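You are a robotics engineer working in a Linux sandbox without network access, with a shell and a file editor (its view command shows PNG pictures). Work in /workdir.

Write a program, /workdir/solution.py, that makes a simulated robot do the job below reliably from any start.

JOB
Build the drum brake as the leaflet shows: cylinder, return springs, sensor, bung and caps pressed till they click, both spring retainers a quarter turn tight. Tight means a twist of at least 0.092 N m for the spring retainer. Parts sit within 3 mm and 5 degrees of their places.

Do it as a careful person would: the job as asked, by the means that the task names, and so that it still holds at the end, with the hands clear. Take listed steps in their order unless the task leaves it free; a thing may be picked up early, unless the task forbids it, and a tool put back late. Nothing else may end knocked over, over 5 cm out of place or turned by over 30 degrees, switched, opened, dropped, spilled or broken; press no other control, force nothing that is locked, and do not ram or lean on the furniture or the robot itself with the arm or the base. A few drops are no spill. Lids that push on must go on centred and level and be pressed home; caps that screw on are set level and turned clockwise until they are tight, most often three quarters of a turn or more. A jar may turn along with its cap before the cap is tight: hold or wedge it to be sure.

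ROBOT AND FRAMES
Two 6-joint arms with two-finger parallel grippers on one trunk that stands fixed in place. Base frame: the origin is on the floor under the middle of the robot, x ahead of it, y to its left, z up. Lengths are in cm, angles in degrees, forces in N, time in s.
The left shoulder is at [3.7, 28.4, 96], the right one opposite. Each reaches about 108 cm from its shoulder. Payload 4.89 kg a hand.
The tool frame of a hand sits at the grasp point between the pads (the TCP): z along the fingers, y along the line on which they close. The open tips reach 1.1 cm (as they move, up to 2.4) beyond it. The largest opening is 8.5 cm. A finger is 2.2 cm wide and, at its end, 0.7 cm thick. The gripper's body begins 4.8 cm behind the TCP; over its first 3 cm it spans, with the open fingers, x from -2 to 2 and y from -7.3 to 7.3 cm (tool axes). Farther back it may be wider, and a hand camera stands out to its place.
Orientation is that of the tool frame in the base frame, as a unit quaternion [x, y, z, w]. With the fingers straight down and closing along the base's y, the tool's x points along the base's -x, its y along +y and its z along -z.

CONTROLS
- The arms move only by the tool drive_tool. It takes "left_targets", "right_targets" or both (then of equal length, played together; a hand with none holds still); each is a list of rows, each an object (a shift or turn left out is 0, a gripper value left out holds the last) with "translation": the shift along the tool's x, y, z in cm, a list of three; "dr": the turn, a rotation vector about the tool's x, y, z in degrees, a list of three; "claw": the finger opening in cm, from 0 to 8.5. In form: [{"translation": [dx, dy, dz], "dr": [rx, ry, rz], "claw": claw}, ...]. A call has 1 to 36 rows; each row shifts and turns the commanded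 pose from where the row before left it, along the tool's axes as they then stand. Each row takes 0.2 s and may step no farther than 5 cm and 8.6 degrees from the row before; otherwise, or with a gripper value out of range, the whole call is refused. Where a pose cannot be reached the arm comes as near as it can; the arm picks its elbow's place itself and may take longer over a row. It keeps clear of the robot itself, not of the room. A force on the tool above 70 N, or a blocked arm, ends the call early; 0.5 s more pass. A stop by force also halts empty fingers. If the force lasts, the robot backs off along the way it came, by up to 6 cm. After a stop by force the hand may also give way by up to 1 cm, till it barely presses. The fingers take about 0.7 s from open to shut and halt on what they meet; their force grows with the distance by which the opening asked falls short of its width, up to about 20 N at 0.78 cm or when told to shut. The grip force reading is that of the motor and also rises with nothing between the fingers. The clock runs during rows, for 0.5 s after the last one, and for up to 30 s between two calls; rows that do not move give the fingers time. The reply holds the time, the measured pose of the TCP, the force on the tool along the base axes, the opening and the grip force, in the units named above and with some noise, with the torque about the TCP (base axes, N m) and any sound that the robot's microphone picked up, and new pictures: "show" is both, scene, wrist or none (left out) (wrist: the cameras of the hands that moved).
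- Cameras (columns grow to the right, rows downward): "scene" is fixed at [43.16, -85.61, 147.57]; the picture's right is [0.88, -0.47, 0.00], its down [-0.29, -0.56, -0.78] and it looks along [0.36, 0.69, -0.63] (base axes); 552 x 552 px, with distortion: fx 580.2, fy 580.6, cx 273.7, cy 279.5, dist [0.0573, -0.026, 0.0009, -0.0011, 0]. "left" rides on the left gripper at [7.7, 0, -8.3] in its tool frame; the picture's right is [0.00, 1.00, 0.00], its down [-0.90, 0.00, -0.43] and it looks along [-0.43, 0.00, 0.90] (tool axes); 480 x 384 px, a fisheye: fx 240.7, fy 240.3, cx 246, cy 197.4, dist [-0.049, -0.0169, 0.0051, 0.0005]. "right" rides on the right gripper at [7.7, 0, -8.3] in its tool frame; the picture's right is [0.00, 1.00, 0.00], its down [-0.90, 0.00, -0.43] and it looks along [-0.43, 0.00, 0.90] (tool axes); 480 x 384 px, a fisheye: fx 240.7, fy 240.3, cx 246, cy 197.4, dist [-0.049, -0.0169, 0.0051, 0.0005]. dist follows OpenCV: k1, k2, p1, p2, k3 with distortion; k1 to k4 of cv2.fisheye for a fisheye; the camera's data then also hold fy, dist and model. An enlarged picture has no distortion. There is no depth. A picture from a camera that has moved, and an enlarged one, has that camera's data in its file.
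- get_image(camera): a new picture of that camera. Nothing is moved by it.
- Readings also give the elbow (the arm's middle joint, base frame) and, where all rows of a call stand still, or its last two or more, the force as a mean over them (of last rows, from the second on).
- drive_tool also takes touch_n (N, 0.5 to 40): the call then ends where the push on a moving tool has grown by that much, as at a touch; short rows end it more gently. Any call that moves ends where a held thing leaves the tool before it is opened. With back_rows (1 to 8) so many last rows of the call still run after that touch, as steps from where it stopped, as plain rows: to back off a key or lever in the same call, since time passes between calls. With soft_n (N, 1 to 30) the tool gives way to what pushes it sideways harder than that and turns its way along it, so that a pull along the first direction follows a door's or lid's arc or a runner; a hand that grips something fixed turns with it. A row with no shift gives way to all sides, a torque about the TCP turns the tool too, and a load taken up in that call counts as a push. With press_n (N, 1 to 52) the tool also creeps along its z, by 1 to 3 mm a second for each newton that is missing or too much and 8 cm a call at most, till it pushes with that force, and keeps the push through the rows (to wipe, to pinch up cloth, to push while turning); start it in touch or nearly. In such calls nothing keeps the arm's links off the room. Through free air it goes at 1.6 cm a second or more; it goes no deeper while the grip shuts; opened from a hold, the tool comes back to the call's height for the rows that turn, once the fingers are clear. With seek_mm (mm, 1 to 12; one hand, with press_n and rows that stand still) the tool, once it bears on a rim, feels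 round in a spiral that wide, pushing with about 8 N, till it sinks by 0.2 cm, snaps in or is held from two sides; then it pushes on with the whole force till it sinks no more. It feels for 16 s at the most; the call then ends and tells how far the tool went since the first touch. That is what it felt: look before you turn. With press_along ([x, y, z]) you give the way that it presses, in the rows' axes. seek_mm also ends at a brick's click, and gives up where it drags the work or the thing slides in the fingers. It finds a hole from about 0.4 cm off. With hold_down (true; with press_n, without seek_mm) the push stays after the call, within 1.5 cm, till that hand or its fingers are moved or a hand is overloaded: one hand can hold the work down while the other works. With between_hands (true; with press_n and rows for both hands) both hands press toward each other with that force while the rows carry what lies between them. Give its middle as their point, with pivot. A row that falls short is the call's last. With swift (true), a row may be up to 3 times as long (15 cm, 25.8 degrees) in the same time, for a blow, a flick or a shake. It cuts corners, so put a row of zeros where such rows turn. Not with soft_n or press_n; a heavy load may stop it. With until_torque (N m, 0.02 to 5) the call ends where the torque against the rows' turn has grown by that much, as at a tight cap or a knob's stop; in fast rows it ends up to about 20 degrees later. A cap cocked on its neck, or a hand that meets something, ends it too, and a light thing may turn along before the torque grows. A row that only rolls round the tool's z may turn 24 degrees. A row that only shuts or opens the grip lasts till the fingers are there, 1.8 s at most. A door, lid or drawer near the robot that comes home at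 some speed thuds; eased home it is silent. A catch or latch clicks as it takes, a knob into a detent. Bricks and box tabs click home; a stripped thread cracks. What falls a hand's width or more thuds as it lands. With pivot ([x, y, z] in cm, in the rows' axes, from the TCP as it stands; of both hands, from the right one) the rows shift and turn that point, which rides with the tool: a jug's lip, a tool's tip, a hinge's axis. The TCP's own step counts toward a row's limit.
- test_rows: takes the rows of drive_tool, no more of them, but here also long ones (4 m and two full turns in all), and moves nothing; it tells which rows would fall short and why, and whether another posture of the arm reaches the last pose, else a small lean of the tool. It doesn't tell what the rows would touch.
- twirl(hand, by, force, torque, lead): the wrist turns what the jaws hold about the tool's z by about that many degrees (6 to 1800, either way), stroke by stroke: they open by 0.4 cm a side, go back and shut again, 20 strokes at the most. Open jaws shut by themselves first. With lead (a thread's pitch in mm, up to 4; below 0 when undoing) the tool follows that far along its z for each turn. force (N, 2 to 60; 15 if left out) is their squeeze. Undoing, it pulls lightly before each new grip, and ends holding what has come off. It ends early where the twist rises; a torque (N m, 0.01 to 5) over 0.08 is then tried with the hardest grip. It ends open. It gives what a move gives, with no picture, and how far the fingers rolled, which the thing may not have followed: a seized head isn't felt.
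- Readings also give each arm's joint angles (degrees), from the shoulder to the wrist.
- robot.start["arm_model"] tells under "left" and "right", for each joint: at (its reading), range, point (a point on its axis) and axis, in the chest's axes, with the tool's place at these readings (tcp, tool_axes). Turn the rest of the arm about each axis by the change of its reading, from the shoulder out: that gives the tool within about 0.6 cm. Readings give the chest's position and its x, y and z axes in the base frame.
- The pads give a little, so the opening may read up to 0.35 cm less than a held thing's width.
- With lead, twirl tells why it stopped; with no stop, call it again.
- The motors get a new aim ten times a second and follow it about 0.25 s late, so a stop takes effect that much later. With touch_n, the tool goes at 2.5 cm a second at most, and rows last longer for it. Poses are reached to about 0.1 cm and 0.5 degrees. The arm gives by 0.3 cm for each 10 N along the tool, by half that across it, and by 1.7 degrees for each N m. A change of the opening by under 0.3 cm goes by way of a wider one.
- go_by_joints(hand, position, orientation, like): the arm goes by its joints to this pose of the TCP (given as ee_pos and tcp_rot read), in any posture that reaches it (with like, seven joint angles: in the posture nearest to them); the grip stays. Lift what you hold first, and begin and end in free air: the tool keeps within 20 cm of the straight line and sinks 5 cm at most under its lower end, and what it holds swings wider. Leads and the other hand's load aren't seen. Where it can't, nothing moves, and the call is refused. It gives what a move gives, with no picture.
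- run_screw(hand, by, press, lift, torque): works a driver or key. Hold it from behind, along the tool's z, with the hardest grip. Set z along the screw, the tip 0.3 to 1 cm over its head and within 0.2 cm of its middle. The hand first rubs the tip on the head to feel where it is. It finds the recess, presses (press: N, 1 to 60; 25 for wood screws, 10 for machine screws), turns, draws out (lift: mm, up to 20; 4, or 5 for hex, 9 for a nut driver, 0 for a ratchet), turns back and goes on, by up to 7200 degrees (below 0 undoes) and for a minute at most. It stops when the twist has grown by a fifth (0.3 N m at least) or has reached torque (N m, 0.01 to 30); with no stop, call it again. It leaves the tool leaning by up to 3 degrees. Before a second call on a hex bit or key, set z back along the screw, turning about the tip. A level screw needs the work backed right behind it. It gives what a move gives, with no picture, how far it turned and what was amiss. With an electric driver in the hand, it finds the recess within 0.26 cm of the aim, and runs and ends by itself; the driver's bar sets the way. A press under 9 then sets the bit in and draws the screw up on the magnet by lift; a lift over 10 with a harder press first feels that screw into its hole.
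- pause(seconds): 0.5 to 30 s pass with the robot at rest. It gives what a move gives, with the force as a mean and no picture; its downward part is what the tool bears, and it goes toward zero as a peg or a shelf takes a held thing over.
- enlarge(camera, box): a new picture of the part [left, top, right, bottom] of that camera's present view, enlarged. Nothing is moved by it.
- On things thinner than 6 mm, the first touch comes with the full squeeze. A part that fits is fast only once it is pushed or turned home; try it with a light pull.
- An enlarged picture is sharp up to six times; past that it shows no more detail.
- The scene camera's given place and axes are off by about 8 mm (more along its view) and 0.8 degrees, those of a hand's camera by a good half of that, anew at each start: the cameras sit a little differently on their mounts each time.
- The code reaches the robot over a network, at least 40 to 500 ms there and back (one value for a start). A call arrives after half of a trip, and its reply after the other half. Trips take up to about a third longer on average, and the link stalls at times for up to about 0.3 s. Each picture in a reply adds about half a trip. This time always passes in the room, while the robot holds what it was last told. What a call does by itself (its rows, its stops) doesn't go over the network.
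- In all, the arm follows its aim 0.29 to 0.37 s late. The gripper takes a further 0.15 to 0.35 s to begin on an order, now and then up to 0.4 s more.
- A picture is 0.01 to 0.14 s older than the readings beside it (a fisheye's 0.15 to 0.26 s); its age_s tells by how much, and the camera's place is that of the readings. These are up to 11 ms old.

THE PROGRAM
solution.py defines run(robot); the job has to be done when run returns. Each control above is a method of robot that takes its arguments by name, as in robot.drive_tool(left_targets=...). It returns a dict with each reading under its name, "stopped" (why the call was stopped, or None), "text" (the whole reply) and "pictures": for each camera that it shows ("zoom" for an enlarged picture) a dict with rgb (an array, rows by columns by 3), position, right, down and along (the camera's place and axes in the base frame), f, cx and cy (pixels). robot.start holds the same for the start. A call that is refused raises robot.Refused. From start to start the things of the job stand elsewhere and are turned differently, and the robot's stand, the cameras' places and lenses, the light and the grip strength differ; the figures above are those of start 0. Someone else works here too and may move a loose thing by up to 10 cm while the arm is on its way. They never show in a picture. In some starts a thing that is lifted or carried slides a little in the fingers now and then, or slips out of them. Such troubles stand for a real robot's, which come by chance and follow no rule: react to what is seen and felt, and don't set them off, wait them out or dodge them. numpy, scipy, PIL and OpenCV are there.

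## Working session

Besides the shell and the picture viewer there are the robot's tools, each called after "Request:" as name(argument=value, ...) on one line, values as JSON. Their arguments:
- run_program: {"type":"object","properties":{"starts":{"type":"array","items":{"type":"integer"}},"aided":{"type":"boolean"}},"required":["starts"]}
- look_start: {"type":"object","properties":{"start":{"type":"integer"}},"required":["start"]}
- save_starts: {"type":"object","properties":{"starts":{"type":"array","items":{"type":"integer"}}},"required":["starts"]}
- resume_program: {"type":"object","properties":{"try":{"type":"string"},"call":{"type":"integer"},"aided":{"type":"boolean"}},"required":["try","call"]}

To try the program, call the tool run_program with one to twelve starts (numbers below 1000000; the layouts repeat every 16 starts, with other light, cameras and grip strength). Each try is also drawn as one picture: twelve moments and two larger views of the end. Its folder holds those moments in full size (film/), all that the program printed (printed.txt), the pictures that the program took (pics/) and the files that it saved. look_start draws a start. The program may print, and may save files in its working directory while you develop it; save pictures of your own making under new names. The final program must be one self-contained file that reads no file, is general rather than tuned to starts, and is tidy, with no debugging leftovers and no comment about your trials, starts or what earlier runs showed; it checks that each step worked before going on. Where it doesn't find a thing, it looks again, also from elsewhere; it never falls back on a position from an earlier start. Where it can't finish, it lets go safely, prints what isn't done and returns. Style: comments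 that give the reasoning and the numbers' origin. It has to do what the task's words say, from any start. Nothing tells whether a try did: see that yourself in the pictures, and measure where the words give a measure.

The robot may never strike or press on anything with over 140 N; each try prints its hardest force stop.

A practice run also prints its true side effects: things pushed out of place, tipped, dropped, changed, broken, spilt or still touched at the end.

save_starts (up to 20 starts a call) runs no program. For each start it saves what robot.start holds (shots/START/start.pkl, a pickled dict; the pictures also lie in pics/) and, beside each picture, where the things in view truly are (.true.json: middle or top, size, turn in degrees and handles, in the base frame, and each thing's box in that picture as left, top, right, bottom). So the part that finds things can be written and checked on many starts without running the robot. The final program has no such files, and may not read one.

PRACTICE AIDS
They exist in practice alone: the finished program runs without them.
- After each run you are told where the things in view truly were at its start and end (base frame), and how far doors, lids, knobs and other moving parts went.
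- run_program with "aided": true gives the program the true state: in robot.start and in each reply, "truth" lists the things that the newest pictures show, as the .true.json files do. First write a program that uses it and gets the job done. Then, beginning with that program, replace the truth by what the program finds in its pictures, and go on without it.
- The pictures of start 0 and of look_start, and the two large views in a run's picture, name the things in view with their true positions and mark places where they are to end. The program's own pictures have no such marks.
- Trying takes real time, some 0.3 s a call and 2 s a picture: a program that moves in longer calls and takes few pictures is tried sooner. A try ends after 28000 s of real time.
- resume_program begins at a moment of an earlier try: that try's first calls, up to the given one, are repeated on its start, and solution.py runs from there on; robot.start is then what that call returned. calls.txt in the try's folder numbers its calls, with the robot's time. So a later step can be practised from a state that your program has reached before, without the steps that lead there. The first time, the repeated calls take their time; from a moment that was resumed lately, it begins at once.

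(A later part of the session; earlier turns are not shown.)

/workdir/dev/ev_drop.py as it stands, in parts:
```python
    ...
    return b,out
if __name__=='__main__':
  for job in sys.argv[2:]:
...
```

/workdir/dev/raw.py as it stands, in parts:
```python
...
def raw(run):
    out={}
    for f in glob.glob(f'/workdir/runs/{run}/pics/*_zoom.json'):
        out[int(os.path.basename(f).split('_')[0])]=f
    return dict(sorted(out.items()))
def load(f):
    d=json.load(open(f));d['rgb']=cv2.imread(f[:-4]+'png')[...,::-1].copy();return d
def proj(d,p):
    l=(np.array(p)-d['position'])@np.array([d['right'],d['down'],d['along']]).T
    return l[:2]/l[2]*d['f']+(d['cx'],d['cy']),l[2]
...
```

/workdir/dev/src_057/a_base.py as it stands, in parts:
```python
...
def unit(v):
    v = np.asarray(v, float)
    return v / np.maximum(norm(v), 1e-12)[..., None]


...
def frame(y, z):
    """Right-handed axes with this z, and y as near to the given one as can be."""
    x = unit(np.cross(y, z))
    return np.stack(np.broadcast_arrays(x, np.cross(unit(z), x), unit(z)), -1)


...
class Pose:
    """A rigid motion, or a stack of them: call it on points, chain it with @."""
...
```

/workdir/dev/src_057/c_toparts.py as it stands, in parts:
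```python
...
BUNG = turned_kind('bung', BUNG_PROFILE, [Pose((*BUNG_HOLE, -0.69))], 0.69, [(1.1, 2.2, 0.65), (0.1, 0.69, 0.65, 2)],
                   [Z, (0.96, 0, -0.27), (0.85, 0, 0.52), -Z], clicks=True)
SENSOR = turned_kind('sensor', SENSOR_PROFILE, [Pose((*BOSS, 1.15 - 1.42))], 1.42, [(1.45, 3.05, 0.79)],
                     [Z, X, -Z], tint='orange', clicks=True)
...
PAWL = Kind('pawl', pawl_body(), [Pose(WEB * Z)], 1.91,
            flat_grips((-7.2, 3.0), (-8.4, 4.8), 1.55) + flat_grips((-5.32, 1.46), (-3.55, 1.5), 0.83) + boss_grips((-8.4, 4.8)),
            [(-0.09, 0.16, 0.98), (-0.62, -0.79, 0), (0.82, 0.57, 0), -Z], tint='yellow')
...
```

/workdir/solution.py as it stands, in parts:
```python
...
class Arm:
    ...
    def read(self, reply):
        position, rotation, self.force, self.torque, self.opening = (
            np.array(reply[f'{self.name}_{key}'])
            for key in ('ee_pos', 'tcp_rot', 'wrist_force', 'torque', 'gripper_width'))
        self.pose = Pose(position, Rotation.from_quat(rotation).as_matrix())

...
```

Request:
run_program(starts=[157,158,159,160,161,162,163,164])

```text
start 157: the program ran to its end; ended at 1952 s after 772 calls; force stops 0; side effects: none; picture: runs/057_start157/film.png
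truly, at the start (base frame, cm): brake piston middle [61.7, 25.1, 75.2], turned -82.0 degrees; brake piston middle [70.1, 39.8, 76.2], turned -82.0 degrees; silver brake shoe middle [84.5, 17.5, 75.9], turned -85.0 degrees; blue brake shoe middle [80.9, -23.0, 75.9], turned 76.0 degrees; adjuster strut middle [64.4, 44.8, 75.5], turned -90.0 degrees; yellow hold-down spring middle [71.3, -47.4, 74.7], turned -13.0 degrees; yellow hold-down spring middle [70.3, -38.0, 76.1], turned 33.0 degrees; handbrake lever middle [73.2, -53.3, 74.6], turned 64.0 degrees; adjuster pawl middle [62.3, -48.1, 74.3], turned -103.0 degrees; wheel cylinder middle [99.2, 41.9, 76.1], turned 130.0 degrees; red return spring middle [76.8, 43.0, 75.8], turned 96.0 degrees; green return spring middle [82.0, 33.1, 76.2], turned 166.0 degrees; spring retainer middle [87.7, -54.8, 74.4], turned -135.0 degrees; spring retainer middle [71.0, -10.8, 74.4], turned 89.0 degrees; white pivot cap middle [98.0, -47.8, 74.5], turned -55.0 degrees; white pivot cap middle [62.7, -23.5, 74.5], turned 78.0 degrees
truly, at the end (base frame, cm): brake piston middle [89.3, 1.5, 79.1], turned 90.0 degrees; brake piston middle [89.3, -3.5, 79.1], turned -90.0 degrees; silver brake shoe middle [80.0, 5.3, 79.2], turned -90.0 degrees; blue brake shoe middle [80.0, -7.3, 79.2], turned -90.0 degrees; adjuster strut middle [83.4, -1.1, 79.4], turned -90.0 degrees; yellow hold-down spring middle [79.6, -10.2, 80.4], turned 127.0 degrees; yellow hold-down spring middle [79.7, 8.1, 80.4], turned 39.0 degrees; handbrake lever middle [80.5, -6.9, 79.9], turned -90.0 degrees; adjuster pawl middle [83.8, 5.1, 79.9], turned -88.0 degrees; wheel cylinder middle [89.3, -1.0, 78.4], turned 90.0 degrees; red return spring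 middle [86.1, -1.0, 79.5], turned -89.0 degrees; green return spring middle [73.9, -1.0, 79.5], turned -90.0 degrees; spring retainer middle [79.7, -10.2, 82.0], turned 171.0 degrees; spring retainer middle [79.7, 8.2, 82.0], turned -73.0 degrees; white pivot cap middle [85.2, 7.3, 81.0], turned 40.0 degrees; white pivot cap middle [85.2, -9.4, 81.0], turned 48.0 degrees
green return spring: it slipped out of the fingers
hold-down spring: it slipped out of the fingers
hold-down spring: it slipped out of the fingers
hold-down spring: it slipped out of the fingers
The brake is built.

start 158: the program ran to its end; ended at 2011 s after 788 calls; force stops 0; side effects: none; picture: runs/057_start158/film.png
truly, at the start (base frame, cm): brake piston middle [88.7, 42.7, 75.2], turned -116.0 degrees; brake piston middle [71.5, 37.5, 76.2], turned 76.0 degrees; silver brake shoe middle [72.6, 6.9, 75.9], turned -83.0 degrees; blue brake shoe middle [88.8, -23.6, 75.9], turned -87.0 degrees; adjuster strut middle [80.4, 26.8, 76.7], turned 5.0 degrees; yellow hold-down spring middle [66.8, -6.8, 75.1], turned 159.0 degrees; yellow hold-down spring middle [62.7, -29.0, 75.1], turned -87.0 degrees; handbrake lever middle [108.0, -34.0, 74.6], turned 22.0 degrees; adjuster pawl middle [90.4, -40.8, 75.3], turned -112.0 degrees; wheel cylinder middle [70.1, 18.3, 76.1], turned 60.0 degrees; red return spring middle [64.4, 39.3, 75.1], turned -107.0 degrees; green return spring middle [78.5, 35.7, 75.5], turned 111.0 degrees; spring retainer middle [73.7, -19.5, 74.4], turned 155.0 degrees; spring retainer middle [66.3, -34.4, 75.0], turned -6.0 degrees; white pivot cap middle [100.8, -52.4, 74.5], turned 5.0 degrees; white pivot cap middle [78.8, -46.0,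 75.5], turned 97.0 degrees
truly, at the end (base frame, cm): brake piston middle [89.3, -8.5, 79.1], turned -91.0 degrees; brake piston middle [89.3, -3.5, 79.1], turned 90.0 degrees; silver brake shoe middle [80.0, 0.3, 79.2], turned -90.0 degrees; blue brake shoe middle [80.0, -12.3, 79.2], turned -90.0 degrees; adjuster strut middle [83.4, -6.1, 79.4], turned -90.0 degrees; yellow hold-down spring middle [79.7, 3.1, 80.4], turned -113.0 degrees; yellow hold-down spring middle [79.7, -15.2, 80.4], turned -18.0 degrees; handbrake lever middle [80.6, -12.0, 79.9], turned -91.0 degrees; adjuster pawl middle [83.8, 0.1, 79.9], turned -90.0 degrees; wheel cylinder middle [89.3, -6.0, 78.4], turned 90.0 degrees; red return spring middle [86.1, -6.0, 79.5], turned -90.0 degrees; green return spring middle [73.9, -6.0, 79.5], turned 90.0 degrees; spring retainer middle [79.7, 3.2, 82.0], turned 34.0 degrees; spring retainer middle [79.7, -15.2, 82.0], turned -155.0 degrees; white pivot cap middle [85.3, 2.3, 81.0], turned 72.0 degrees; white pivot cap middle [85.2, -14.4, 81.0], turned 16.0 degrees
piston: it slipped out of the fingers
strut: it slipped out of the fingers
The brake is built.

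start 159: the program ran to its end; ended at 1753 s after 712 calls; force stops 0; side effects: none; picture: runs/057_start159/film.png
truly, at the start (base frame, cm): brake piston middle [70.4, 33.8, 76.2], turned 175.0 degrees; brake piston middle [90.1, 42.6, 75.2], turned -139.0 degrees; silver brake shoe middle [80.5, 13.7, 75.9], turned -82.0 degrees; blue brake shoe middle [76.9, -24.0, 75.9], turned 93.0 degrees; adjuster strut middle [98.8, 26.6, 74.8], turned 101.0 degrees; yellow hold-down spring middle [98.0, -11.8, 75.1], turned -54.0 degrees; yellow hold-down spring middle [81.5, -39.1, 76.1], turned 24.0 degrees; handbrake lever middle [96.7, -37.8, 74.6], turned 18.0 degrees; adjuster pawl middle [75.4, -57.9, 74.3], turned 6.0 degrees; wheel cylinder middle [61.8, 31.6, 76.1], turned 117.0 degrees; red return spring middle [79.6, 35.1, 75.9], turned -40.0 degrees; green return spring middle [96.1, 7.7, 74.9], turned -107.0 degrees; spring retainer middle [90.5, -49.1, 75.4], turned -149.0 degrees; spring retainer middle [67.0, -15.3, 74.4], turned 73.0 degrees; white pivot cap middle [71.0, -44.9, 75.5], turned -154.0 degrees; white pivot cap middle [78.6, -52.2, 74.5], turned -69.0 degrees
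truly, at the end (base frame, cm): brake piston middle [89.3, -3.5, 79.1], turned 90.0 degrees; brake piston middle [89.3, -8.5, 79.1], turned -90.0 degrees; silver brake shoe middle [80.0, 0.3, 79.2], turned -90.0 degrees; blue brake shoe middle [80.0, -12.3, 79.2], turned -90.0 degrees; adjuster strut middle [83.5, -6.0, 79.4], turned -90.0 degrees; yellow hold-down spring middle [79.7, 3.1, 80.4], turned -143.0 degrees; yellow hold-down spring middle [79.7, -15.2, 80.4], turned 127.0 degrees; handbrake lever middle [80.6, -12.0, 79.9], turned -89.0 degrees; adjuster pawl middle [83.8, 0.1, 79.8], turned -90.0 degrees; wheel cylinder middle [89.3, -6.0, 78.4], turned 90.0 degrees; red return spring middle [86.1, -6.0, 79.5], turned 90.0 degrees; green return spring middle [73.9, -6.0, 79.5], turned 90.0 degrees; spring retainer middle [79.7, -15.2, 82.0], turned 88.0 degrees; spring retainer middle [79.7, 3.2, 82.0], turned -2.0 degrees; white pivot cap middle [85.3, -14.4, 81.1], turned -131.0 degrees; white pivot cap middle [85.3, 2.4, 81.1], turned 78.0 degrees
green return spring: it slipped out of the fingers
pawl: it slipped out of the fingers
The brake is built.

start 160: the program ran to its end; ended at 1814 s after 723 calls; force stops 0; side effects: none; picture: runs/057_start160/film.png
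truly, at the start (base frame, cm): brake piston middle [77.3, 47.5, 75.2], turned 116.0 degrees; brake piston middle [61.2, 45.0, 75.2], turned -76.0 degrees; silver brake shoe middle [83.1, 12.5, 75.9], turned -99.0 degrees; blue brake shoe middle [73.5, -14.8, 75.9], turned -130.0 degrees; adjuster strut middle [79.5, 36.5, 76.7], turned -90.0 degrees; yellow hold-down spring middle [85.7, -58.2, 75.1], turned 80.0 degrees; yellow hold-down spring middle [93.4, -19.8, 75.1], turned -131.0 degrees; handbrake lever middle [103.8, -40.3, 74.6], turned 40.0 degrees; adjuster pawl middle [89.6, -36.8, 75.3], turned 86.0 degrees; wheel cylinder middle [101.3, 30.0, 76.1], turned -99.0 degrees; red return spring middle [83.6, 36.2, 75.5], turned -96.0 degrees; green return spring middle [95.4, 43.6, 75.2], turned -157.0 degrees; spring retainer middle [73.6, -50.9, 74.4], turned 51.0 degrees; spring retainer middle [77.7, -28.1, 74.4], turned 73.0 degrees; white pivot cap middle [87.8, -51.7, 74.5], turned -141.0 degrees; white pivot cap middle [92.4, -50.2, 74.5], turned 119.0 degrees
truly, at the end (base frame, cm): brake piston middle [89.3, 1.5, 79.1], turned 90.0 degrees; brake piston middle [89.3, -3.5, 79.1], turned -90.0 degrees; silver brake shoe middle [79.9, 5.3, 79.2], turned -90.0 degrees; blue brake shoe middle [80.0, -7.3, 79.2], turned -90.0 degrees; adjuster strut middle [83.5, -1.0, 79.4], turned -89.0 degrees; yellow hold-down spring middle [79.8, -10.2, 80.4], turned -176.0 degrees; yellow hold-down spring middle [79.6, 8.2, 80.4], turned -73.0 degrees; handbrake lever middle [80.6, -6.9, 79.9], turned -90.0 degrees; adjuster pawl middle [83.8, 5.1, 79.9], turned -89.0 degrees; wheel cylinder middle [89.3, -1.0, 78.4], turned -90.0 degrees; red return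 spring middle [86.1, -1.0, 79.5], turned 90.0 degrees; green return spring middle [73.9, -1.0, 79.5], turned -91.0 degrees; spring retainer middle [79.7, -10.2, 82.0], turned -4.0 degrees; spring retainer middle [79.7, 8.2, 82.0], turned -31.0 degrees; white pivot cap middle [85.2, 7.3, 81.0], turned -135.0 degrees; white pivot cap middle [85.3, -9.3, 81.0], turned 68.0 degrees
The brake is built.

start 161: the program ran to its end; ended at 1785 s after 730 calls; force stops 0; side effects: none; picture: runs/057_start161/film.png
truly, at the start (base frame, cm): brake piston middle [66.2, 12.3, 75.2], turned 118.0 degrees; brake piston middle [63.1, -4.3, 75.2], turned 18.0 degrees; silver brake shoe middle [81.5, 4.9, 75.9], turned -106.0 degrees; blue brake shoe middle [80.8, -27.9, 75.9], turned -79.0 degrees; adjuster strut middle [80.2, 25.7, 75.8], turned -3.0 degrees; yellow hold-down spring middle [65.2, -61.9, 75.1], turned -32.0 degrees; yellow hold-down spring middle [60.6, -32.6, 75.1], turned 2.0 degrees; handbrake lever middle [79.5, -43.9, 75.6], turned 172.0 degrees; adjuster pawl middle [65.9, -47.0, 74.7], turned 36.0 degrees; wheel cylinder middle [100.8, 28.8, 76.1], turned -13.0 degrees; red return spring middle [70.8, 34.4, 75.8], turned 35.0 degrees; green return spring middle [96.5, 17.8, 74.9], turned 100.0 degrees; spring retainer middle [76.5, -61.9, 74.4], turned 59.0 degrees; spring retainer middle [86.3, -39.0, 75.0], turned -1.0 degrees; white pivot cap middle [76.3, -56.4, 74.5], turned 46.0 degrees; white pivot cap middle [88.9, -45.2, 75.5], turned 90.0 degrees
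truly, at the end (base frame, cm): brake piston middle [89.3, -13.5, 79.1], turned -90.0 degrees; brake piston middle [89.3, -8.5, 79.1], turned 90.0 degrees; silver brake shoe middle [80.0, -4.7, 79.2], turned -90.0 degrees; blue brake shoe middle [80.0, -17.3, 79.2], turned -90.0 degrees; adjuster strut middle [83.4, -11.1, 79.4], turned -90.0 degrees; yellow hold-down spring middle [79.6, -20.2, 80.4], turned 51.0 degrees; yellow hold-down spring middle [79.7, -1.8, 80.4], turned 114.0 degrees; handbrake lever middle [80.6, -17.0, 79.9], turned -91.0 degrees; adjuster pawl middle [83.7, -4.8, 79.9], turned -91.0 degrees; wheel cylinder middle [89.3, -11.0, 78.4], turned -90.0 degrees; red return spring middle [86.1, -11.0, 79.5], turned -90.0 degrees; green return spring middle [73.9, -11.0, 79.5], turned -90.0 degrees; spring retainer middle [79.7, -20.2, 82.0], turned -7.0 degrees; spring retainer middle [79.7, -1.8, 82.0], turned -38.0 degrees; white pivot cap middle [85.2, -2.7, 81.0], turned 147.0 degrees; white pivot cap middle [85.2, -19.4, 81.0], turned 100.0 degrees
piston: it slipped out of the fingers
The brake is built.

start 162: the program ran to its end; ended at 1823 s after 727 calls; force stops 0; side effects: none; picture: runs/057_start162/film.png
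truly, at the start (base frame, cm): brake piston middle [61.5, 22.4, 75.2], turned 86.0 degrees; brake piston middle [70.5, 44.5, 75.2], turned 71.0 degrees; silver brake shoe middle [73.5, 12.9, 75.9], turned -96.0 degrees; blue brake shoe middle [79.5, -28.3, 75.9], turned -85.0 degrees; adjuster strut middle [79.8, 29.6, 76.2], turned -24.0 degrees; yellow hold-down spring middle [86.0, -55.5, 75.1], turned -96.0 degrees; yellow hold-down spring middle [71.7, -55.8, 75.1], turned 65.0 degrees; handbrake lever middle [105.2, -43.5, 74.6], turned 68.0 degrees; adjuster pawl middle [96.0, -28.8, 74.3], turned -53.0 degrees; wheel cylinder middle [65.2, 43.4, 76.1], turned -69.0 degrees; red return spring middle [99.7, 33.7, 75.1], turned -143.0 degrees; green return spring middle [82.1, 36.8, 75.8], turned -169.0 degrees; spring retainer middle [75.1, -49.7, 75.4], turned -10.0 degrees; spring retainer middle [69.5, -45.5, 75.4], turned -97.0 degrees; white pivot cap middle [61.4, -23.4, 74.5], turned -161.0 degrees; white pivot cap middle [62.3, -31.4, 74.5], turned -19.0 degrees
truly, at the end (base frame, cm): brake piston middle [89.3, -3.5, 79.1], turned 90.0 degrees; brake piston middle [89.3, -8.5, 79.1], turned -90.0 degrees; silver brake shoe middle [80.0, 0.3, 79.2], turned -90.0 degrees; blue brake shoe middle [80.0, -12.3, 79.2], turned -90.0 degrees; adjuster strut middle [83.5, -6.0, 79.4], turned -90.0 degrees; yellow hold-down spring middle [79.7, 3.1, 80.4], turned 46.0 degrees; yellow hold-down spring middle [79.6, -15.2, 80.4], turned 72.0 degrees; handbrake lever middle [80.5, -11.9, 79.9], turned -90.0 degrees; adjuster pawl middle [83.8, 0.1, 79.9], turned -89.0 degrees; wheel cylinder middle [89.3, -6.0, 78.4], turned 90.0 degrees; red return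 spring middle [86.1, -6.0, 79.5], turned 90.0 degrees; green return spring middle [73.9, -6.0, 79.5], turned 90.0 degrees; spring retainer middle [79.7, -15.2, 82.0], turned -74.0 degrees; spring retainer middle [79.7, 3.2, 82.0], turned -146.0 degrees; white pivot cap middle [85.2, -14.4, 81.1], turned -153.0 degrees; white pivot cap middle [85.2, 2.4, 81.0], turned -10.0 degrees
The brake is built.

start 163: the program ran to its end; ended at 1616 s after 653 calls; force stops 0; side effects: none; picture: runs/057_start163/film.png
truly, at the start (base frame, cm): brake piston middle [81.5, 52.0, 75.3], turned 77.0 degrees; brake piston middle [84.4, 35.4, 76.2], turned -32.0 degrees; silver brake shoe middle [83.0, 20.0, 75.9], turned -94.0 degrees; blue brake shoe middle [82.6, -10.5, 75.9], turned -91.0 degrees; adjuster strut middle [62.8, 27.2, 74.8], turned 124.0 degrees; yellow hold-down spring middle [89.6, -34.6, 76.1], turned 52.0 degrees; yellow hold-down spring middle [66.9, 1.8, 75.1], turned -80.0 degrees; handbrake lever middle [84.8, -49.3, 74.6], turned 57.0 degrees; adjuster pawl middle [74.9, -31.9, 75.3], turned 152.0 degrees; wheel cylinder middle [69.9, 55.5, 76.1], turned 55.0 degrees; red return spring middle [98.2, 44.6, 74.9], turned -80.0 degrees; green return spring middle [88.7, 49.7, 75.4], turned -139.0 degrees; spring retainer middle [66.2, -20.8, 74.4], turned -71.0 degrees; spring retainer middle [98.2, -32.1, 74.4], turned 5.0 degrees; white pivot cap middle [66.9, -15.8, 74.5], turned 129.0 degrees; white pivot cap middle [89.6, -25.1, 75.5], turned -12.0 degrees
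truly, at the end (base frame, cm): brake piston middle [89.3, 1.5, 79.1], turned -90.0 degrees; brake piston middle [89.3, 6.5, 79.1], turned 90.0 degrees; silver brake shoe middle [80.0, 10.3, 79.2], turned -90.0 degrees; blue brake shoe middle [80.0, -2.3, 79.2], turned -90.0 degrees; adjuster strut middle [83.4, 3.9, 79.4], turned -90.0 degrees; yellow hold-down spring middle [79.6, -5.2, 80.4], turned 96.0 degrees; yellow hold-down spring middle [79.6, 13.1, 80.4], turned 2.0 degrees; handbrake lever middle [80.5, -2.0, 79.9], turned -90.0 degrees; adjuster pawl middle [83.8, 10.2, 79.9], turned -90.0 degrees; wheel cylinder middle [89.3, 4.0, 78.4], turned -90.0 degrees; red return spring middle [86.1, 4.0, 79.5], turned -90.0 degrees; green return spring middle [73.9, 4.0, 79.5], turned 90.0 degrees; spring retainer middle [79.7, 13.2, 82.0], turned -138.0 degrees; spring retainer middle [79.7, -5.2, 82.0], turned -97.0 degrees; white pivot cap middle [85.3, 12.3, 81.0], turned 152.0 degrees; white pivot cap middle [85.2, -4.4, 81.0], turned -111.0 degrees
The brake is built.

start 164: the program ran to its end; ended at 1933 s after 769 calls; force stops 0; side effects: none; picture: runs/057_start164/film.png
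truly, at the start (base frame, cm): brake piston middle [61.9, 24.2, 75.2], turned 158.0 degrees; brake piston middle [73.9, 38.0, 75.2], turned 158.0 degrees; silver brake shoe middle [64.4, -6.8, 75.9], turned -27.0 degrees; blue brake shoe middle [75.7, -27.3, 75.9], turned -94.0 degrees; adjuster strut middle [80.1, 15.6, 75.3], turned 121.0 degrees; yellow hold-down spring middle [61.9, -31.3, 75.1], turned 94.0 degrees; yellow hold-down spring middle [90.8, -35.6, 75.1], turned 133.0 degrees; handbrake lever middle [96.7, -63.4, 74.6], turned 103.0 degrees; adjuster pawl middle [66.2, -59.6, 74.3], turned 147.0 degrees; wheel cylinder middle [97.5, 23.7, 76.1], turned -17.0 degrees; red return spring middle [86.4, 33.7, 75.9], turned -102.0 degrees; green return spring middle [100.3, 14.3, 74.9], turned -88.0 degrees; spring retainer middle [78.6, -59.9, 74.4], turned -116.0 degrees; spring retainer middle [66.4, -36.2, 74.4], turned 0.0 degrees; white pivot cap middle [97.5, -29.3, 74.5], turned -169.0 degrees; white pivot cap middle [79.6, -51.3, 75.5], turned 124.0 degrees
truly, at the end (base frame, cm): brake piston middle [89.3, -8.5, 79.1], turned 90.0 degrees; brake piston middle [89.3, -13.5, 79.1], turned -90.0 degrees; silver brake shoe middle [79.9, -4.7, 79.2], turned -90.0 degrees; blue brake shoe middle [80.1, -17.3, 79.2], turned -90.0 degrees; adjuster strut middle [83.5, -11.0, 79.4], turned -90.0 degrees; yellow hold-down spring middle [79.7, -1.8, 80.4], turned 177.0 degrees; yellow hold-down spring middle [79.7, -20.1, 80.4], turned -145.0 degrees; handbrake lever middle [80.6, -16.9, 79.9], turned -90.0 degrees; adjuster pawl middle [83.7, -4.9, 79.8], turned -90.0 degrees; wheel cylinder middle [89.3, -11.0, 78.4], turned -90.0 degrees;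 red return spring middle [86.1, -11.0, 79.5], turned 90.0 degrees; green return spring middle [73.9, -11.0, 79.5], turned -90.0 degrees; spring retainer middle [79.7, -20.2, 82.0], turned -174.0 degrees; spring retainer middle [79.7, -1.8, 82.0], turned -70.0 degrees; white pivot cap middle [85.3, -19.4, 81.1], turned 102.0 degrees; white pivot cap middle [85.2, -2.6, 81.0], turned -160.0 degrees
strut: it is not where it was seen
pivot cap: it did not click
The brake is built.
```

```bash
cd /workdir; for d in runs/057_*; do echo "== $d"; cat $d/printed.txt | cut -c1-200; done
```

```text
== runs/057_start157
green return spring: it slipped out of the fingers
hold-down spring: it slipped out of the fingers
hold-down spring: it slipped out of the fingers
hold-down spring: it slipped out of the fingers
The brake is built.
== runs/057_start158
piston: it slipped out of the fingers
strut: it slipped out of the fingers
The brake is built.
== runs/057_start159
green return spring: it slipped out of the fingers
pawl: it slipped out of the fingers
The brake is built.
== runs/057_start160
The brake is built.
== runs/057_start161
piston: it slipped out of the fingers
The brake is built.
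== runs/057_start162
The brake is built.
== runs/057_start163
The brake is built.
== runs/057_start164
strut: it is not where it was seen
pivot cap: it did not click
The brake is built.
```

View /workdir/runs/057_start164/film.png

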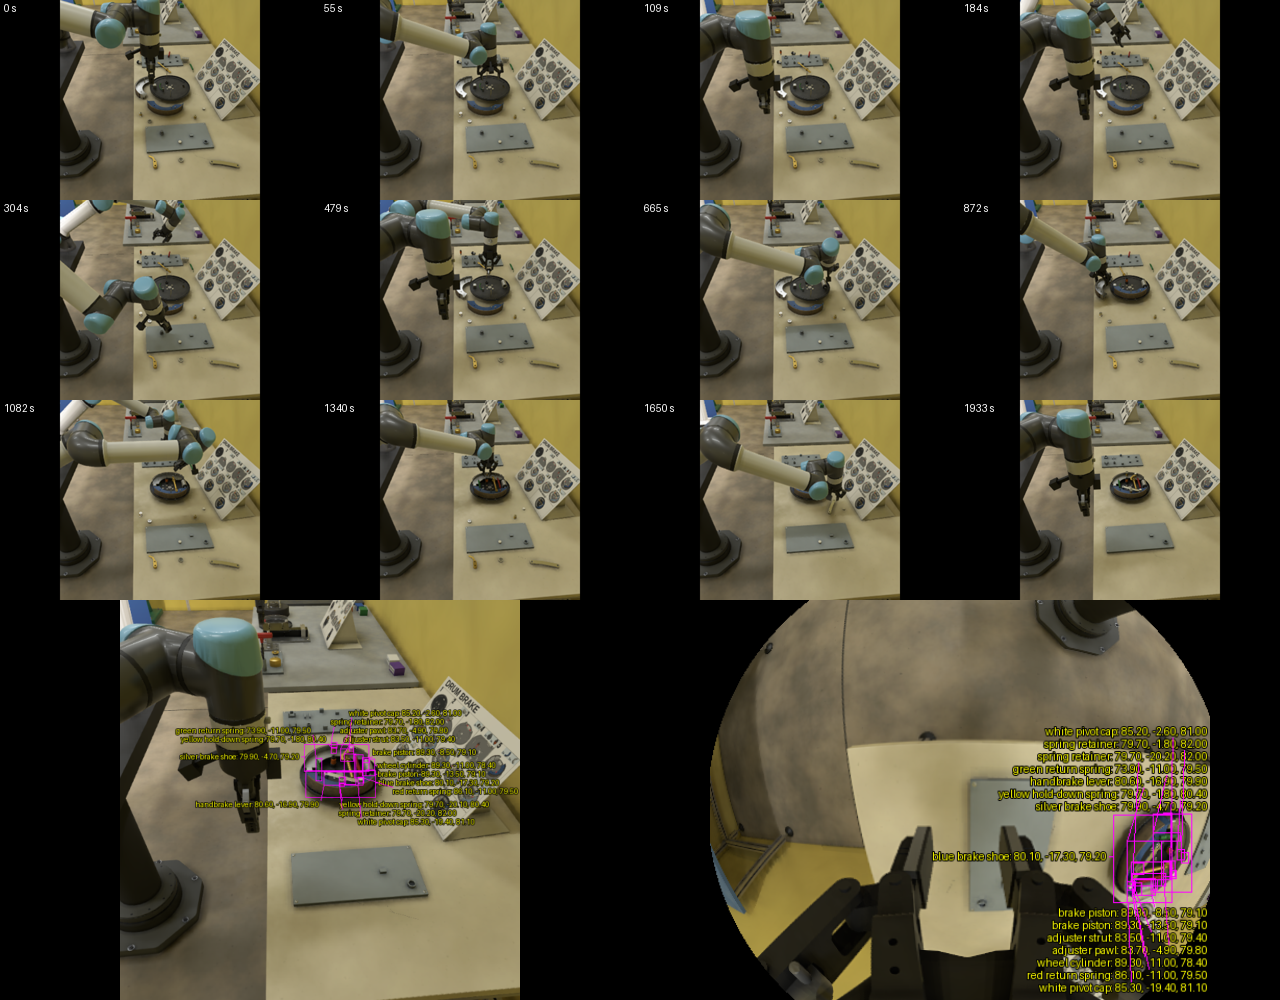

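```bash
cd /workdir; ls runs/057_start164 runs/057_start164/film; ls runs/057_start164/pics | tail -8; cat dev/raw.py; cat src/a_base.py | head -40; grep -n "#" solution.py | cut -c1-190 | grep -v -- "-----" | sed 's/^\([0-9]*\):.*# /\1 /' 
```

```text
runs/057_start164:
calls.txt
film
film.png
pics
printed.txt
solution.py

runs/057_start164/film:
00_0s.png
01_55s.png
02_109s.png
03_184s.png
04_304s.png
05_479s.png
06_665s.png
07_872s.png
08_1082s.png
09_1340s.png
10_1650s.png
11_1933s.png
827_zoom.json
827_zoom.png
829_zoom.json
829_zoom.png
831_zoom.json
831_zoom.png
833_zoom.json
833_zoom.png
import json,glob,os,cv2,numpy as np
def raw(run):
    out={}
    for f in glob.glob(f'/workdir/runs/{run}/pics/*_zoom.json'):
        out[int(os.path.basename(f).split('_')[0])]=f
    return dict(sorted(out.items()))
def load(f):
    d=json.load(open(f));d['rgb']=cv2.imread(f[:-4]+'png')[...,::-1].copy();return d
def proj(d,p):
    l=(np.array(p)-d['position'])@np.array([d['right'],d['down'],d['along']]).T
    return l[:2]/l[2]*d['f']+(d['cx'],d['cy']),l[2]
def sheet(run,ns,marks,out,size=320,cols=5):
    R=raw(run);T=[]
    for n in ns:
        d=load(R[n]);im=d['rgb'][...,::-1].copy();s=size/im.shape[0];im=cv2.resize(im,(size,size),interpolation=cv2.INTER_AREA)
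        for m in marks:
            (u,v),z=proj(d,m)
            if z>1: cv2.circle(im,(int(u*s),int(v*s)),int(2*d['f']/z*s),(255,0,255),1)
        cv2.putText(im,str(n),(3,14),0,.5,(0,255,255),1);T.append(im)
    while len(T)%cols:T.append(T[0]*0)
    cv2.imwrite(out,np.vstack([np.hstack(T[i:i+cols]) for i in range(0,len(T),cols)]))
"""Builds the drum brake of the leaflet with two arms and their hand cameras.

Lengths are in cm, angles in degrees, forces in N. Shapes and seats were measured in enlarged
pictures of the parts; where anything lies is found anew at every start, by fitting these
shapes to the edges in the pictures.
"""
import contextlib
import functools
import itertools
import operator
import re

import cv2
import numpy as np
from scipy import ndimage
from scipy.optimize import least_squares, linprog
from scipy.spatial.distance import cdist
from scipy.spatial.transform import Rotation

X, Y, Z = np.eye(3)


class Trouble(Exception):
    """A step did not work out; the message says what was seen or felt."""


class Missing(Exception):
    """A part is nowhere to be seen, from wherever one looks."""


def first(choices, otherwise):
    for choice in choices:
        return choice
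    raise Trouble(otherwise)


# ---------------------------------------------------------------------------- geometry

def norm(v):
    return np.linalg.norm(v, axis=-1)
151 distances to a solid are known up to here; no clearance that is asked for is larger
152 raster of the distance maps
175 hundredths of a cm fit a byte
197 the axis is no surface
216 facets within 0.03 mm of round
406 The brake's frame is that of the leaflet's top view: its origin is in the middle of the backing
407 plate's face, x points to the blue shoe and y to the cylinder. Places on the shoes are those of
408 the blue one; the silver one is its mirror image.
413 heights of the pads that bear the shoes, and of a seated shoe's web
414 the plate stands on a pedestal
416 on the trays, for the sensor and the bung
458 the web is cut off straight, at the anchor and at the piston
517 The bright washers round the hub are good landmarks, but no obstacles.
521 The leaflet's stand, from the middle of its lower edge: a tent 42 cm wide whose face leans back by
522 30 degrees. The body is a centimetre larger, as its printed frame may be taken for its edge.
552 what may stand in a camera's way
583 the turns that leave the part looking the same
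689 The pawl's cap comes second: it holds the pawl down, and nothing should shake it afterwards.
693 In the leaflet's order.
707 the pose of the hand that took it
708 the chroma of the bench's beige as this camera shows it
709 (body, pose) of the hands, which may stand in the line of sight
757 bare steel mirrors a yellow wall or a dark hand
860 of two edges, prefer the stronger
903 edge errors go together along an edge, so one sample counts as good to only 1 mm
912 Some parts fit almost as well end for end. For each: what marks one end (star wheel, mouth, recess), what may hide that, and the turn.
924 a mark scores over 0.5 where it is, and under 0.3 where it is not
939 by the margin that is kept round things; in hundredths of a cm
958 squares and crosses add up to an octagon
987 upper arm and forearm make 81.7; a stretched arm is unsteady
988 the last joint turns 175 degrees either way
989 a hand that leans more sideways brings two wrist joints into line
990 how far to its side a hand waits; the other arm stays 24 cm short of that
997 how many catches hold
998 whether that of the part in work does
999 where the hand was when one last let go
1018 how far to its own side the wrist may go
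1019 what the hand holds, its pose in the tool's frame, its width there
1096 it may open on its way
1166 a load is carried low, so that it does not fall far if it slips
1172 up there the arm reaches less far
1231 about that of a plate on a bench; it only aims the first look
1287 distance, azimuth, elevation, spin and off: from all round, and in all parts of the picture
1301 Views from above can hardly tell a higher plate from a longer hand; a touch on the hub can.
1320 cells to a cm, directions
1324 so that every stride fits
1377 a tall thing looks different in each corner of the picture, a flat one much the same
1392 in a low view, a sketch may reach beyond the chart
1418 true parts score 0.55 to 0.9
1419 how far a fit may move a part
1446 where the part in work seemed to be, but could not be taken up
1451 for travelling: a loose part that has not been found yet may lie anywhere
1501 it is seen past the rim, and may lie under the plate
1508 the lowest that its weight can get, by a lift and two small tilts, with no point under the ground
1524 they look like caps
1540 so simple a shape may fit by chance, but then it leaves other edges unexplained
1573 the least by which the jaws open wider than the part
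1574 from so far back a hand goes straight along its fingers to get close to the other
1575 and from so far back to get a finger under something
1576 the cost of setting a part down or handing it over; a hand that leans by 35 degrees costs 1
1577 Shifts of a grasp, along the tool's axes, for where it just does not fit.
1580 How much a pushing finger leans, and how far its lower corner is past the part's middle. With the last,
1581 its knuckle is a millimetre over the bench, and it gets to a middle that is 2.6 cm under the plate.
1617 about its axis, all are the same
1619 on a thin bar, only the corner of a leaning pad can reach past the middle
1705 by arm and grasp
1707 by rest
1735 the last joint does the twisting, by up to 122 degrees
1738 wrist and camera keep to their side, as the other hand steadies the cylinder
1867 farther out stand the things of the next bench
1894 then only the lowest views are of use, however awkward
1901 else the fingers are in the picture
1932 perhaps it only looks like the part
1940 the retainer stands for any low thing
1951 it may have fallen on the bench, on the plate or on the parts there
1977 The longer nothing better turns up, the likelier it is that a doubtful find was right.
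1987 a hidden part is looked for again when its turn comes
2009 the arm gives in such a way that a push aimed thus bears straight down
2010 cm by which the arm gives for each newton across the tool
2011 N m: well over the 0.092 asked for, as readings scatter by 0.02, and under the 0.2 that a weak grip bears
2025 a coarse fit may tip a squat part by mistake
2057 a catch or a thread begins up to 3 mm above the seat
2060 until it sinks no more
2069 from about 15 N on, parts slide in the fingers
2083 else it bears on the pin's point
2130 the part in work, where it was last known to be
2131 the grasps that were tried on it
2132 by its seat, whether a retainer's stop was felt
2151 what it costs to brush against each thing; a loose one gives way
2200 it sits wrong and has to come out again
2217 low over the middle of the plate, whose rim keeps in what slips out there
2247 the hand that is left without the part draws back
2371 for that, it is known well enough how a round part lies in the fingers
2382 5 are allowed; 1 is for the fit's error
2447 whatever the reason, the hands may not stay in the work
```

```bash
cd /workdir/dev; cat > endsheet.py <<'E'
from dv import *
import raw as RW
def sheet(jobs,out):
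  cols=[]
  for run,y in jobs:
    R=RW.raw(run);brake=Pose([80,y,76.55],frame(-Y,Z)) 
    if abs(brake.R[:,0]@-Y)<.9: brake=Pose([80,y,76.55],np.array([-Y,X,Z]).T)
    col=[]
    for kind,r in ((SENSOR,2.4),(BUNG,2.0),(PAWL,3.6)):
        p=(brake@kind.seats[0])(kind.body.centre)
        for n in list(R)[::-1]:
            d=json.load(open(R[n]));(u,v),z=RW.proj(d,p);h=r*d['f']/z;W=2*d['cx'] if 0 else cv2.imread(R[n][:-4]+'png').shape[0] if 5<z<32 else 0
            if W and h*.6<u<W-h*.6 and h*.6<v<W-h*.6 and unit(p-d['position'])[2]<(-.9 if kind is BUNG else -.7):
                im=RW.load(R[n])['rgb'][...,::-1];s=110/h;im=cv2.warpAffine(im,np.array([[s,0,110-s*u],[0,s,110-s*v]]),(220,220));im=(255*(im/255)**.7).astype(np.uint8)
                cv2.putText(im,f'{run[-3:]} {kind.name} #{n}',(3,14),0,.45,(0,255,255),1);col.append(im);break
        else: col.append(np.zeros((220,220,3),np.uint8))
    cols.append(np.vstack(col))
  cv2.imwrite(out,np.hstack(cols))
if __name__=='__main__':
  sheet([(f'057_start{s}',y) for s,y in zip(range(157,165),(-1,-6,-6,-1,-11,-6,4,-11))],'/workdir/pics/end057.png')
E
python endsheet.py
```

```text
(no output)
```

View /workdir/pics/end057.png

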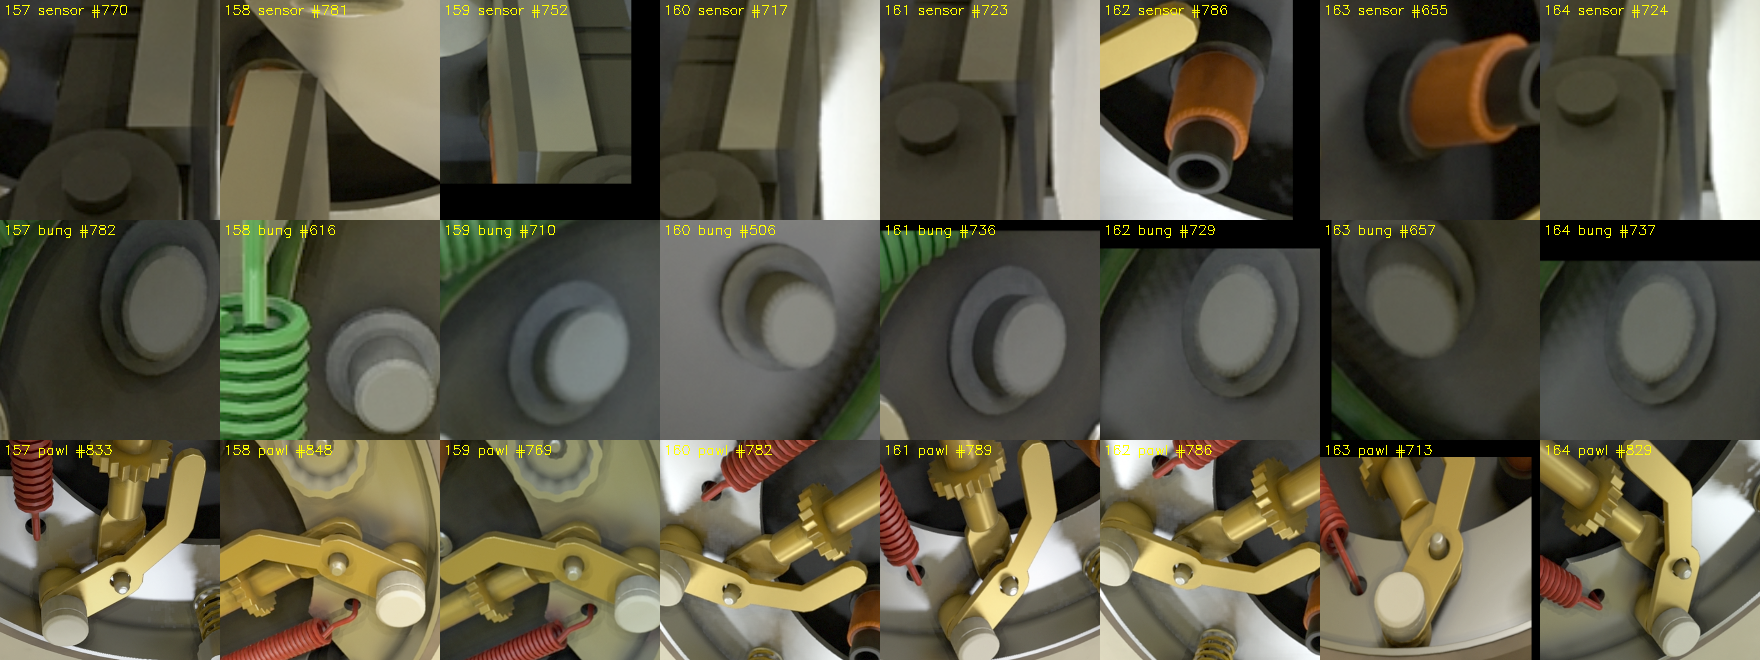

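Request:
run_program(starts=[165,166,167,171])

```text
start 165: the program ran to its end; ended at 1755 s after 693 calls; force stops 0; side effects: none; picture: runs/058_start165/film.png
truly, at the start (base frame, cm): brake piston middle [60.8, 24.7, 75.2], turned -138.0 degrees; brake piston middle [79.4, 28.7, 76.2], turned 72.0 degrees; silver brake shoe middle [72.0, 2.3, 75.9], turned -43.0 degrees; blue brake shoe middle [80.5, -24.4, 75.9], turned 85.0 degrees; adjuster strut middle [96.7, 26.0, 75.3], turned -135.0 degrees; yellow hold-down spring middle [66.7, -18.4, 75.1], turned 128.0 degrees; yellow hold-down spring middle [97.6, -22.7, 75.1], turned -149.0 degrees; handbrake lever middle [78.3, -59.2, 74.6], turned 96.0 degrees; adjuster pawl middle [96.7, -46.4, 75.7], turned 44.0 degrees; wheel cylinder middle [88.4, 38.0, 77.1], turned -108.0 degrees; red return spring middle [83.1, 40.2, 75.8], turned 94.0 degrees; green return spring middle [92.8, 10.7, 74.9], turned -97.0 degrees; spring retainer middle [69.5, -39.9, 75.4], turned -27.0 degrees; spring retainer middle [62.0, -27.3, 74.4], turned -49.0 degrees; white pivot cap middle [64.2, -42.5, 75.5], turned -60.0 degrees; white pivot cap middle [82.7, -38.6, 75.5], turned 131.0 degrees
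truly, at the end (base frame, cm): brake piston middle [89.3, -8.5, 79.1], turned -91.0 degrees; brake piston middle [89.3, -3.5, 79.1], turned 89.0 degrees; silver brake shoe middle [80.0, 0.3, 79.2], turned -90.0 degrees; blue brake shoe middle [80.0, -12.4, 79.2], turned -90.0 degrees; adjuster strut middle [83.4, -6.0, 79.4], turned -90.0 degrees; yellow hold-down spring middle [79.7, 3.1, 80.4], turned -155.0 degrees; yellow hold-down spring middle [79.6, -15.2, 80.4], turned -50.0 degrees; handbrake lever middle [80.6, -12.0, 79.9], turned -90.0 degrees; adjuster pawl middle [83.8, 0.1, 79.9], turned -89.0 degrees; wheel cylinder middle [89.3, -6.0, 78.4], turned 89.0 degrees; red return spring middle [86.1, -6.0, 79.5], turned 90.0 degrees; green return spring middle [73.9, -6.0, 79.5], turned 90.0 degrees; spring retainer middle [79.7, -15.2, 82.0], turned -85.0 degrees; spring retainer middle [79.7, 3.2, 82.0], turned -127.0 degrees; white pivot cap middle [85.3, 2.3, 81.0], turned -1.0 degrees; white pivot cap middle [85.2, -14.4, 81.0], turned 150.0 degrees
spring retainer: it is not where it was seen
The brake is built.

start 166: the program ran to its end; ended at 1579 s after 664 calls; force stops 0; side effects: none; picture: runs/058_start166/film.png
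truly, at the start (base frame, cm): brake piston middle [75.7, 30.1, 76.2], turned -93.0 degrees; brake piston middle [61.9, 29.5, 75.2], turned 2.0 degrees; silver brake shoe middle [70.1, 14.9, 75.9], turned 109.0 degrees; blue brake shoe middle [81.5, -18.0, 75.9], turned -81.0 degrees; adjuster strut middle [100.8, 35.6, 74.8], turned 76.0 degrees; yellow hold-down spring middle [105.3, -27.7, 75.1], turned 19.0 degrees; yellow hold-down spring middle [90.7, -40.3, 76.1], turned 36.0 degrees; handbrake lever middle [105.5, -36.0, 74.6], turned 179.0 degrees; adjuster pawl middle [85.3, -51.6, 74.3], turned -124.0 degrees; wheel cylinder middle [92.5, 41.8, 77.1], turned 48.0 degrees; red return spring middle [75.9, 46.9, 74.9], turned 3.0 degrees; green return spring middle [89.0, 23.2, 74.9], turned 157.0 degrees; spring retainer middle [60.9, -39.9, 74.4], turned -172.0 degrees; spring retainer middle [72.6, -38.3, 75.4], turned 117.0 degrees; white pivot cap middle [70.5, -50.5, 74.5], turned -115.0 degrees; white pivot cap middle [80.3, -36.7, 75.5], turned -93.0 degrees
truly, at the end (base frame, cm): brake piston middle [89.3, 1.5, 79.1], turned 90.0 degrees; brake piston middle [89.3, -3.5, 79.1], turned -90.0 degrees; silver brake shoe middle [80.0, 5.3, 79.2], turned -90.0 degrees; blue brake shoe middle [79.9, -7.3, 79.2], turned -90.0 degrees; adjuster strut middle [83.5, -1.0, 79.4], turned -90.0 degrees; yellow hold-down spring middle [79.7, 8.1, 80.4], turned 62.0 degrees; yellow hold-down spring middle [79.6, -10.2, 80.4], turned 22.0 degrees; handbrake lever middle [80.5, -7.0, 79.9], turned -90.0 degrees; adjuster pawl middle [83.9, 5.1, 79.9], turned -88.0 degrees; wheel cylinder middle [89.3, -1.0, 78.4], turned 90.0 degrees; red return spring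 middle [86.1, -1.0, 79.5], turned 90.0 degrees; green return spring middle [73.9, -1.0, 79.5], turned 90.0 degrees; spring retainer middle [79.7, -10.2, 82.0], turned 140.0 degrees; spring retainer middle [79.7, 8.2, 82.0], turned 22.0 degrees; white pivot cap middle [85.3, 7.3, 81.0], turned -23.0 degrees; white pivot cap middle [85.2, -9.4, 81.0], turned -78.0 degrees
The brake is built.

start 167: the program ran to its end; ended at 2455 s after 929 calls; force stops 0; side effects: none; picture: runs/058_start167/film.png
truly, at the start (base frame, cm): brake piston middle [68.8, 24.8, 75.2], turned 167.0 degrees; brake piston middle [64.1, 17.6, 75.2], turned 49.0 degrees; silver brake shoe middle [82.4, 13.4, 75.9], turned -104.0 degrees; blue brake shoe middle [72.5, -11.8, 75.9], turned -107.0 degrees; adjuster strut middle [81.8, 38.9, 75.8], turned -99.0 degrees; yellow hold-down spring middle [85.7, -30.5, 76.1], turned 143.0 degrees; yellow hold-down spring middle [90.8, -14.4, 75.1], turned 98.0 degrees; handbrake lever middle [111.5, -35.8, 74.6], turned -57.0 degrees; adjuster pawl middle [61.4, -30.8, 74.3], turned 88.0 degrees; wheel cylinder middle [92.7, 49.4, 75.2], turned -11.0 degrees; red return spring middle [71.2, 40.6, 75.5], turned 74.0 degrees; green return spring middle [87.4, 35.8, 75.9], turned 95.0 degrees; spring retainer middle [78.0, -30.1, 75.4], turned -74.0 degrees; spring retainer middle [65.0, -48.6, 74.4], turned -106.0 degrees; white pivot cap middle [94.1, -21.2, 74.5], turned 50.0 degrees; white pivot cap middle [80.5, -24.4, 74.5], turned -33.0 degrees
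truly, at the end (base frame, cm): brake piston middle [89.3, -3.5, 79.1], turned -90.0 degrees; brake piston middle [89.3, 1.5, 79.1], turned 90.0 degrees; silver brake shoe middle [79.9, 5.3, 79.2], turned -90.0 degrees; blue brake shoe middle [80.0, -7.3, 79.2], turned -90.0 degrees; adjuster strut middle [83.5, -1.0, 79.4], turned -90.0 degrees; yellow hold-down spring middle [79.7, -10.2, 80.4], turned -146.0 degrees; yellow hold-down spring middle [79.6, 8.2, 80.4], turned -169.0 degrees; handbrake lever middle [80.5, -7.0, 79.9], turned -90.0 degrees; adjuster pawl middle [83.7, 5.2, 79.9], turned -90.0 degrees; wheel cylinder middle [89.3, -1.0, 78.4], turned -90.0 degrees; red return spring middle [86.1, -1.0, 79.5], turned 90.0 degrees; green return spring middle [73.9, -1.0, 79.5], turned -90.0 degrees; spring retainer middle [79.7, 8.2, 82.0], turned -100.0 degrees; spring retainer middle [79.7, -10.2, 82.0], turned -156.0 degrees; white pivot cap middle [85.3, -9.4, 81.1], turned 43.0 degrees; white pivot cap middle [85.2, 7.4, 81.0], turned 62.0 degrees
silver shoe: it is not where it was seen
pawl: it slipped out of the fingers
pivot cap: it did not click
The brake is built.

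start 171: the program ran to its end; ended at 1704 s after 701 calls; force stops 0; side effects: none; picture: runs/058_start171/film.png
truly, at the start (base frame, cm): brake piston middle [65.9, 5.5, 75.2], turned -33.0 degrees; brake piston middle [59.4, 21.1, 75.2], turned 74.0 degrees; silver brake shoe middle [81.5, 6.4, 75.9], turned -109.0 degrees; blue brake shoe middle [70.0, -25.7, 75.9], turned -88.0 degrees; adjuster strut middle [74.1, 29.1, 76.5], turned 88.0 degrees; yellow hold-down spring middle [73.8, -34.9, 75.1], turned -72.0 degrees; yellow hold-down spring middle [87.8, -45.8, 76.1], turned 4.0 degrees; handbrake lever middle [76.6, -63.3, 74.6], turned -56.0 degrees; adjuster pawl middle [91.0, -23.3, 74.3], turned 61.0 degrees; wheel cylinder middle [61.2, 31.6, 76.1], turned -103.0 degrees; red return spring middle [95.9, 32.5, 75.8], turned 12.0 degrees; green return spring middle [98.0, 20.5, 74.9], turned 77.0 degrees; spring retainer middle [90.4, -33.2, 74.4], turned -108.0 degrees; spring retainer middle [61.6, -49.4, 74.4], turned 68.0 degrees; white pivot cap middle [64.3, -44.4, 75.5], turned -4.0 degrees; white pivot cap middle [73.4, -43.9, 75.5], turned -89.0 degrees
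truly, at the end (base frame, cm): brake piston middle [89.3, -8.5, 79.1], turned 90.0 degrees; brake piston middle [89.3, -13.5, 79.1], turned -89.0 degrees; silver brake shoe middle [80.1, -4.7, 79.2], turned -90.0 degrees; blue brake shoe middle [80.1, -17.3, 79.2], turned -90.0 degrees; adjuster strut middle [83.6, -11.0, 79.4], turned -90.0 degrees; yellow hold-down spring middle [79.7, -1.9, 80.4], turned 35.0 degrees; yellow hold-down spring middle [79.7, -20.2, 80.4], turned 83.0 degrees; handbrake lever middle [80.6, -17.0, 79.9], turned -90.0 degrees; adjuster pawl middle [83.9, -4.9, 79.9], turned -89.0 degrees; wheel cylinder middle [89.3, -11.0, 78.4], turned -90.0 degrees; red return spring middle [86.1, -11.0, 79.5], turned 90.0 degrees; green return spring middle [73.9, -11.0, 79.5], turned -90.0 degrees; spring retainer middle [79.7, -1.8, 82.0], turned -179.0 degrees; spring retainer middle [79.7, -20.2, 82.0], turned -12.0 degrees; white pivot cap middle [85.3, -2.7, 81.0], turned 101.0 degrees; white pivot cap middle [85.3, -19.4, 81.0], turned -76.0 degrees
The brake is built.
```

```bash
cd /workdir/dev; python - <<'E'
s=open('endsheet.py').read()
s=s.replace("                cv2.putText(im,f'{run[-3:]}","                c=im.astype(float)+1\n                if kind is SENSOR and ((c[...,2]>1.35*c[...,1])&(c[...,1]>1.3*c[...,0])).mean()<.07: continue\n                cv2.putText(im,f'{run[-3:]}")
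s=s[:s.index("if __name__")]+'''
J=[(f'057_start{s}',y) for s,y in zip(range(157,165),(-1,-6,-6,-1,-11,-6,4,-11))]+[(f'058_start{s}',y) for s,y in ((165,-6),(166,-1),(167,-1),(171,-11))]
sheet(J[:6],'/tmp/a.png');sheet(J[6:],'/tmp/b.png');cv2.imwrite('/workdir/pics/end058.png',np.vstack([cv2.imread('/tmp/a.png'),cv2.imread('/tmp/b.png')]))
'''
open('endsheet2.py','w').write(s)
E
timeout 200 python endsheet2.py; cd ..; for d in runs/057_* runs/058_*; do cmp solution.py $d/solution.py; done; cat runs/05[78]_*/printed.txt | sed 's/.*: //' | sort | uniq -c; grep -l slipped runs/05[78]_*/printed.txt | wc -l; grep -c "DEBUG\|truth\|open(\|pickle" solution.py
```

```text
     12 The brake is built.
      2 it did not click
      3 it is not where it was seen
     10 it slipped out of the fingers
5
0
```

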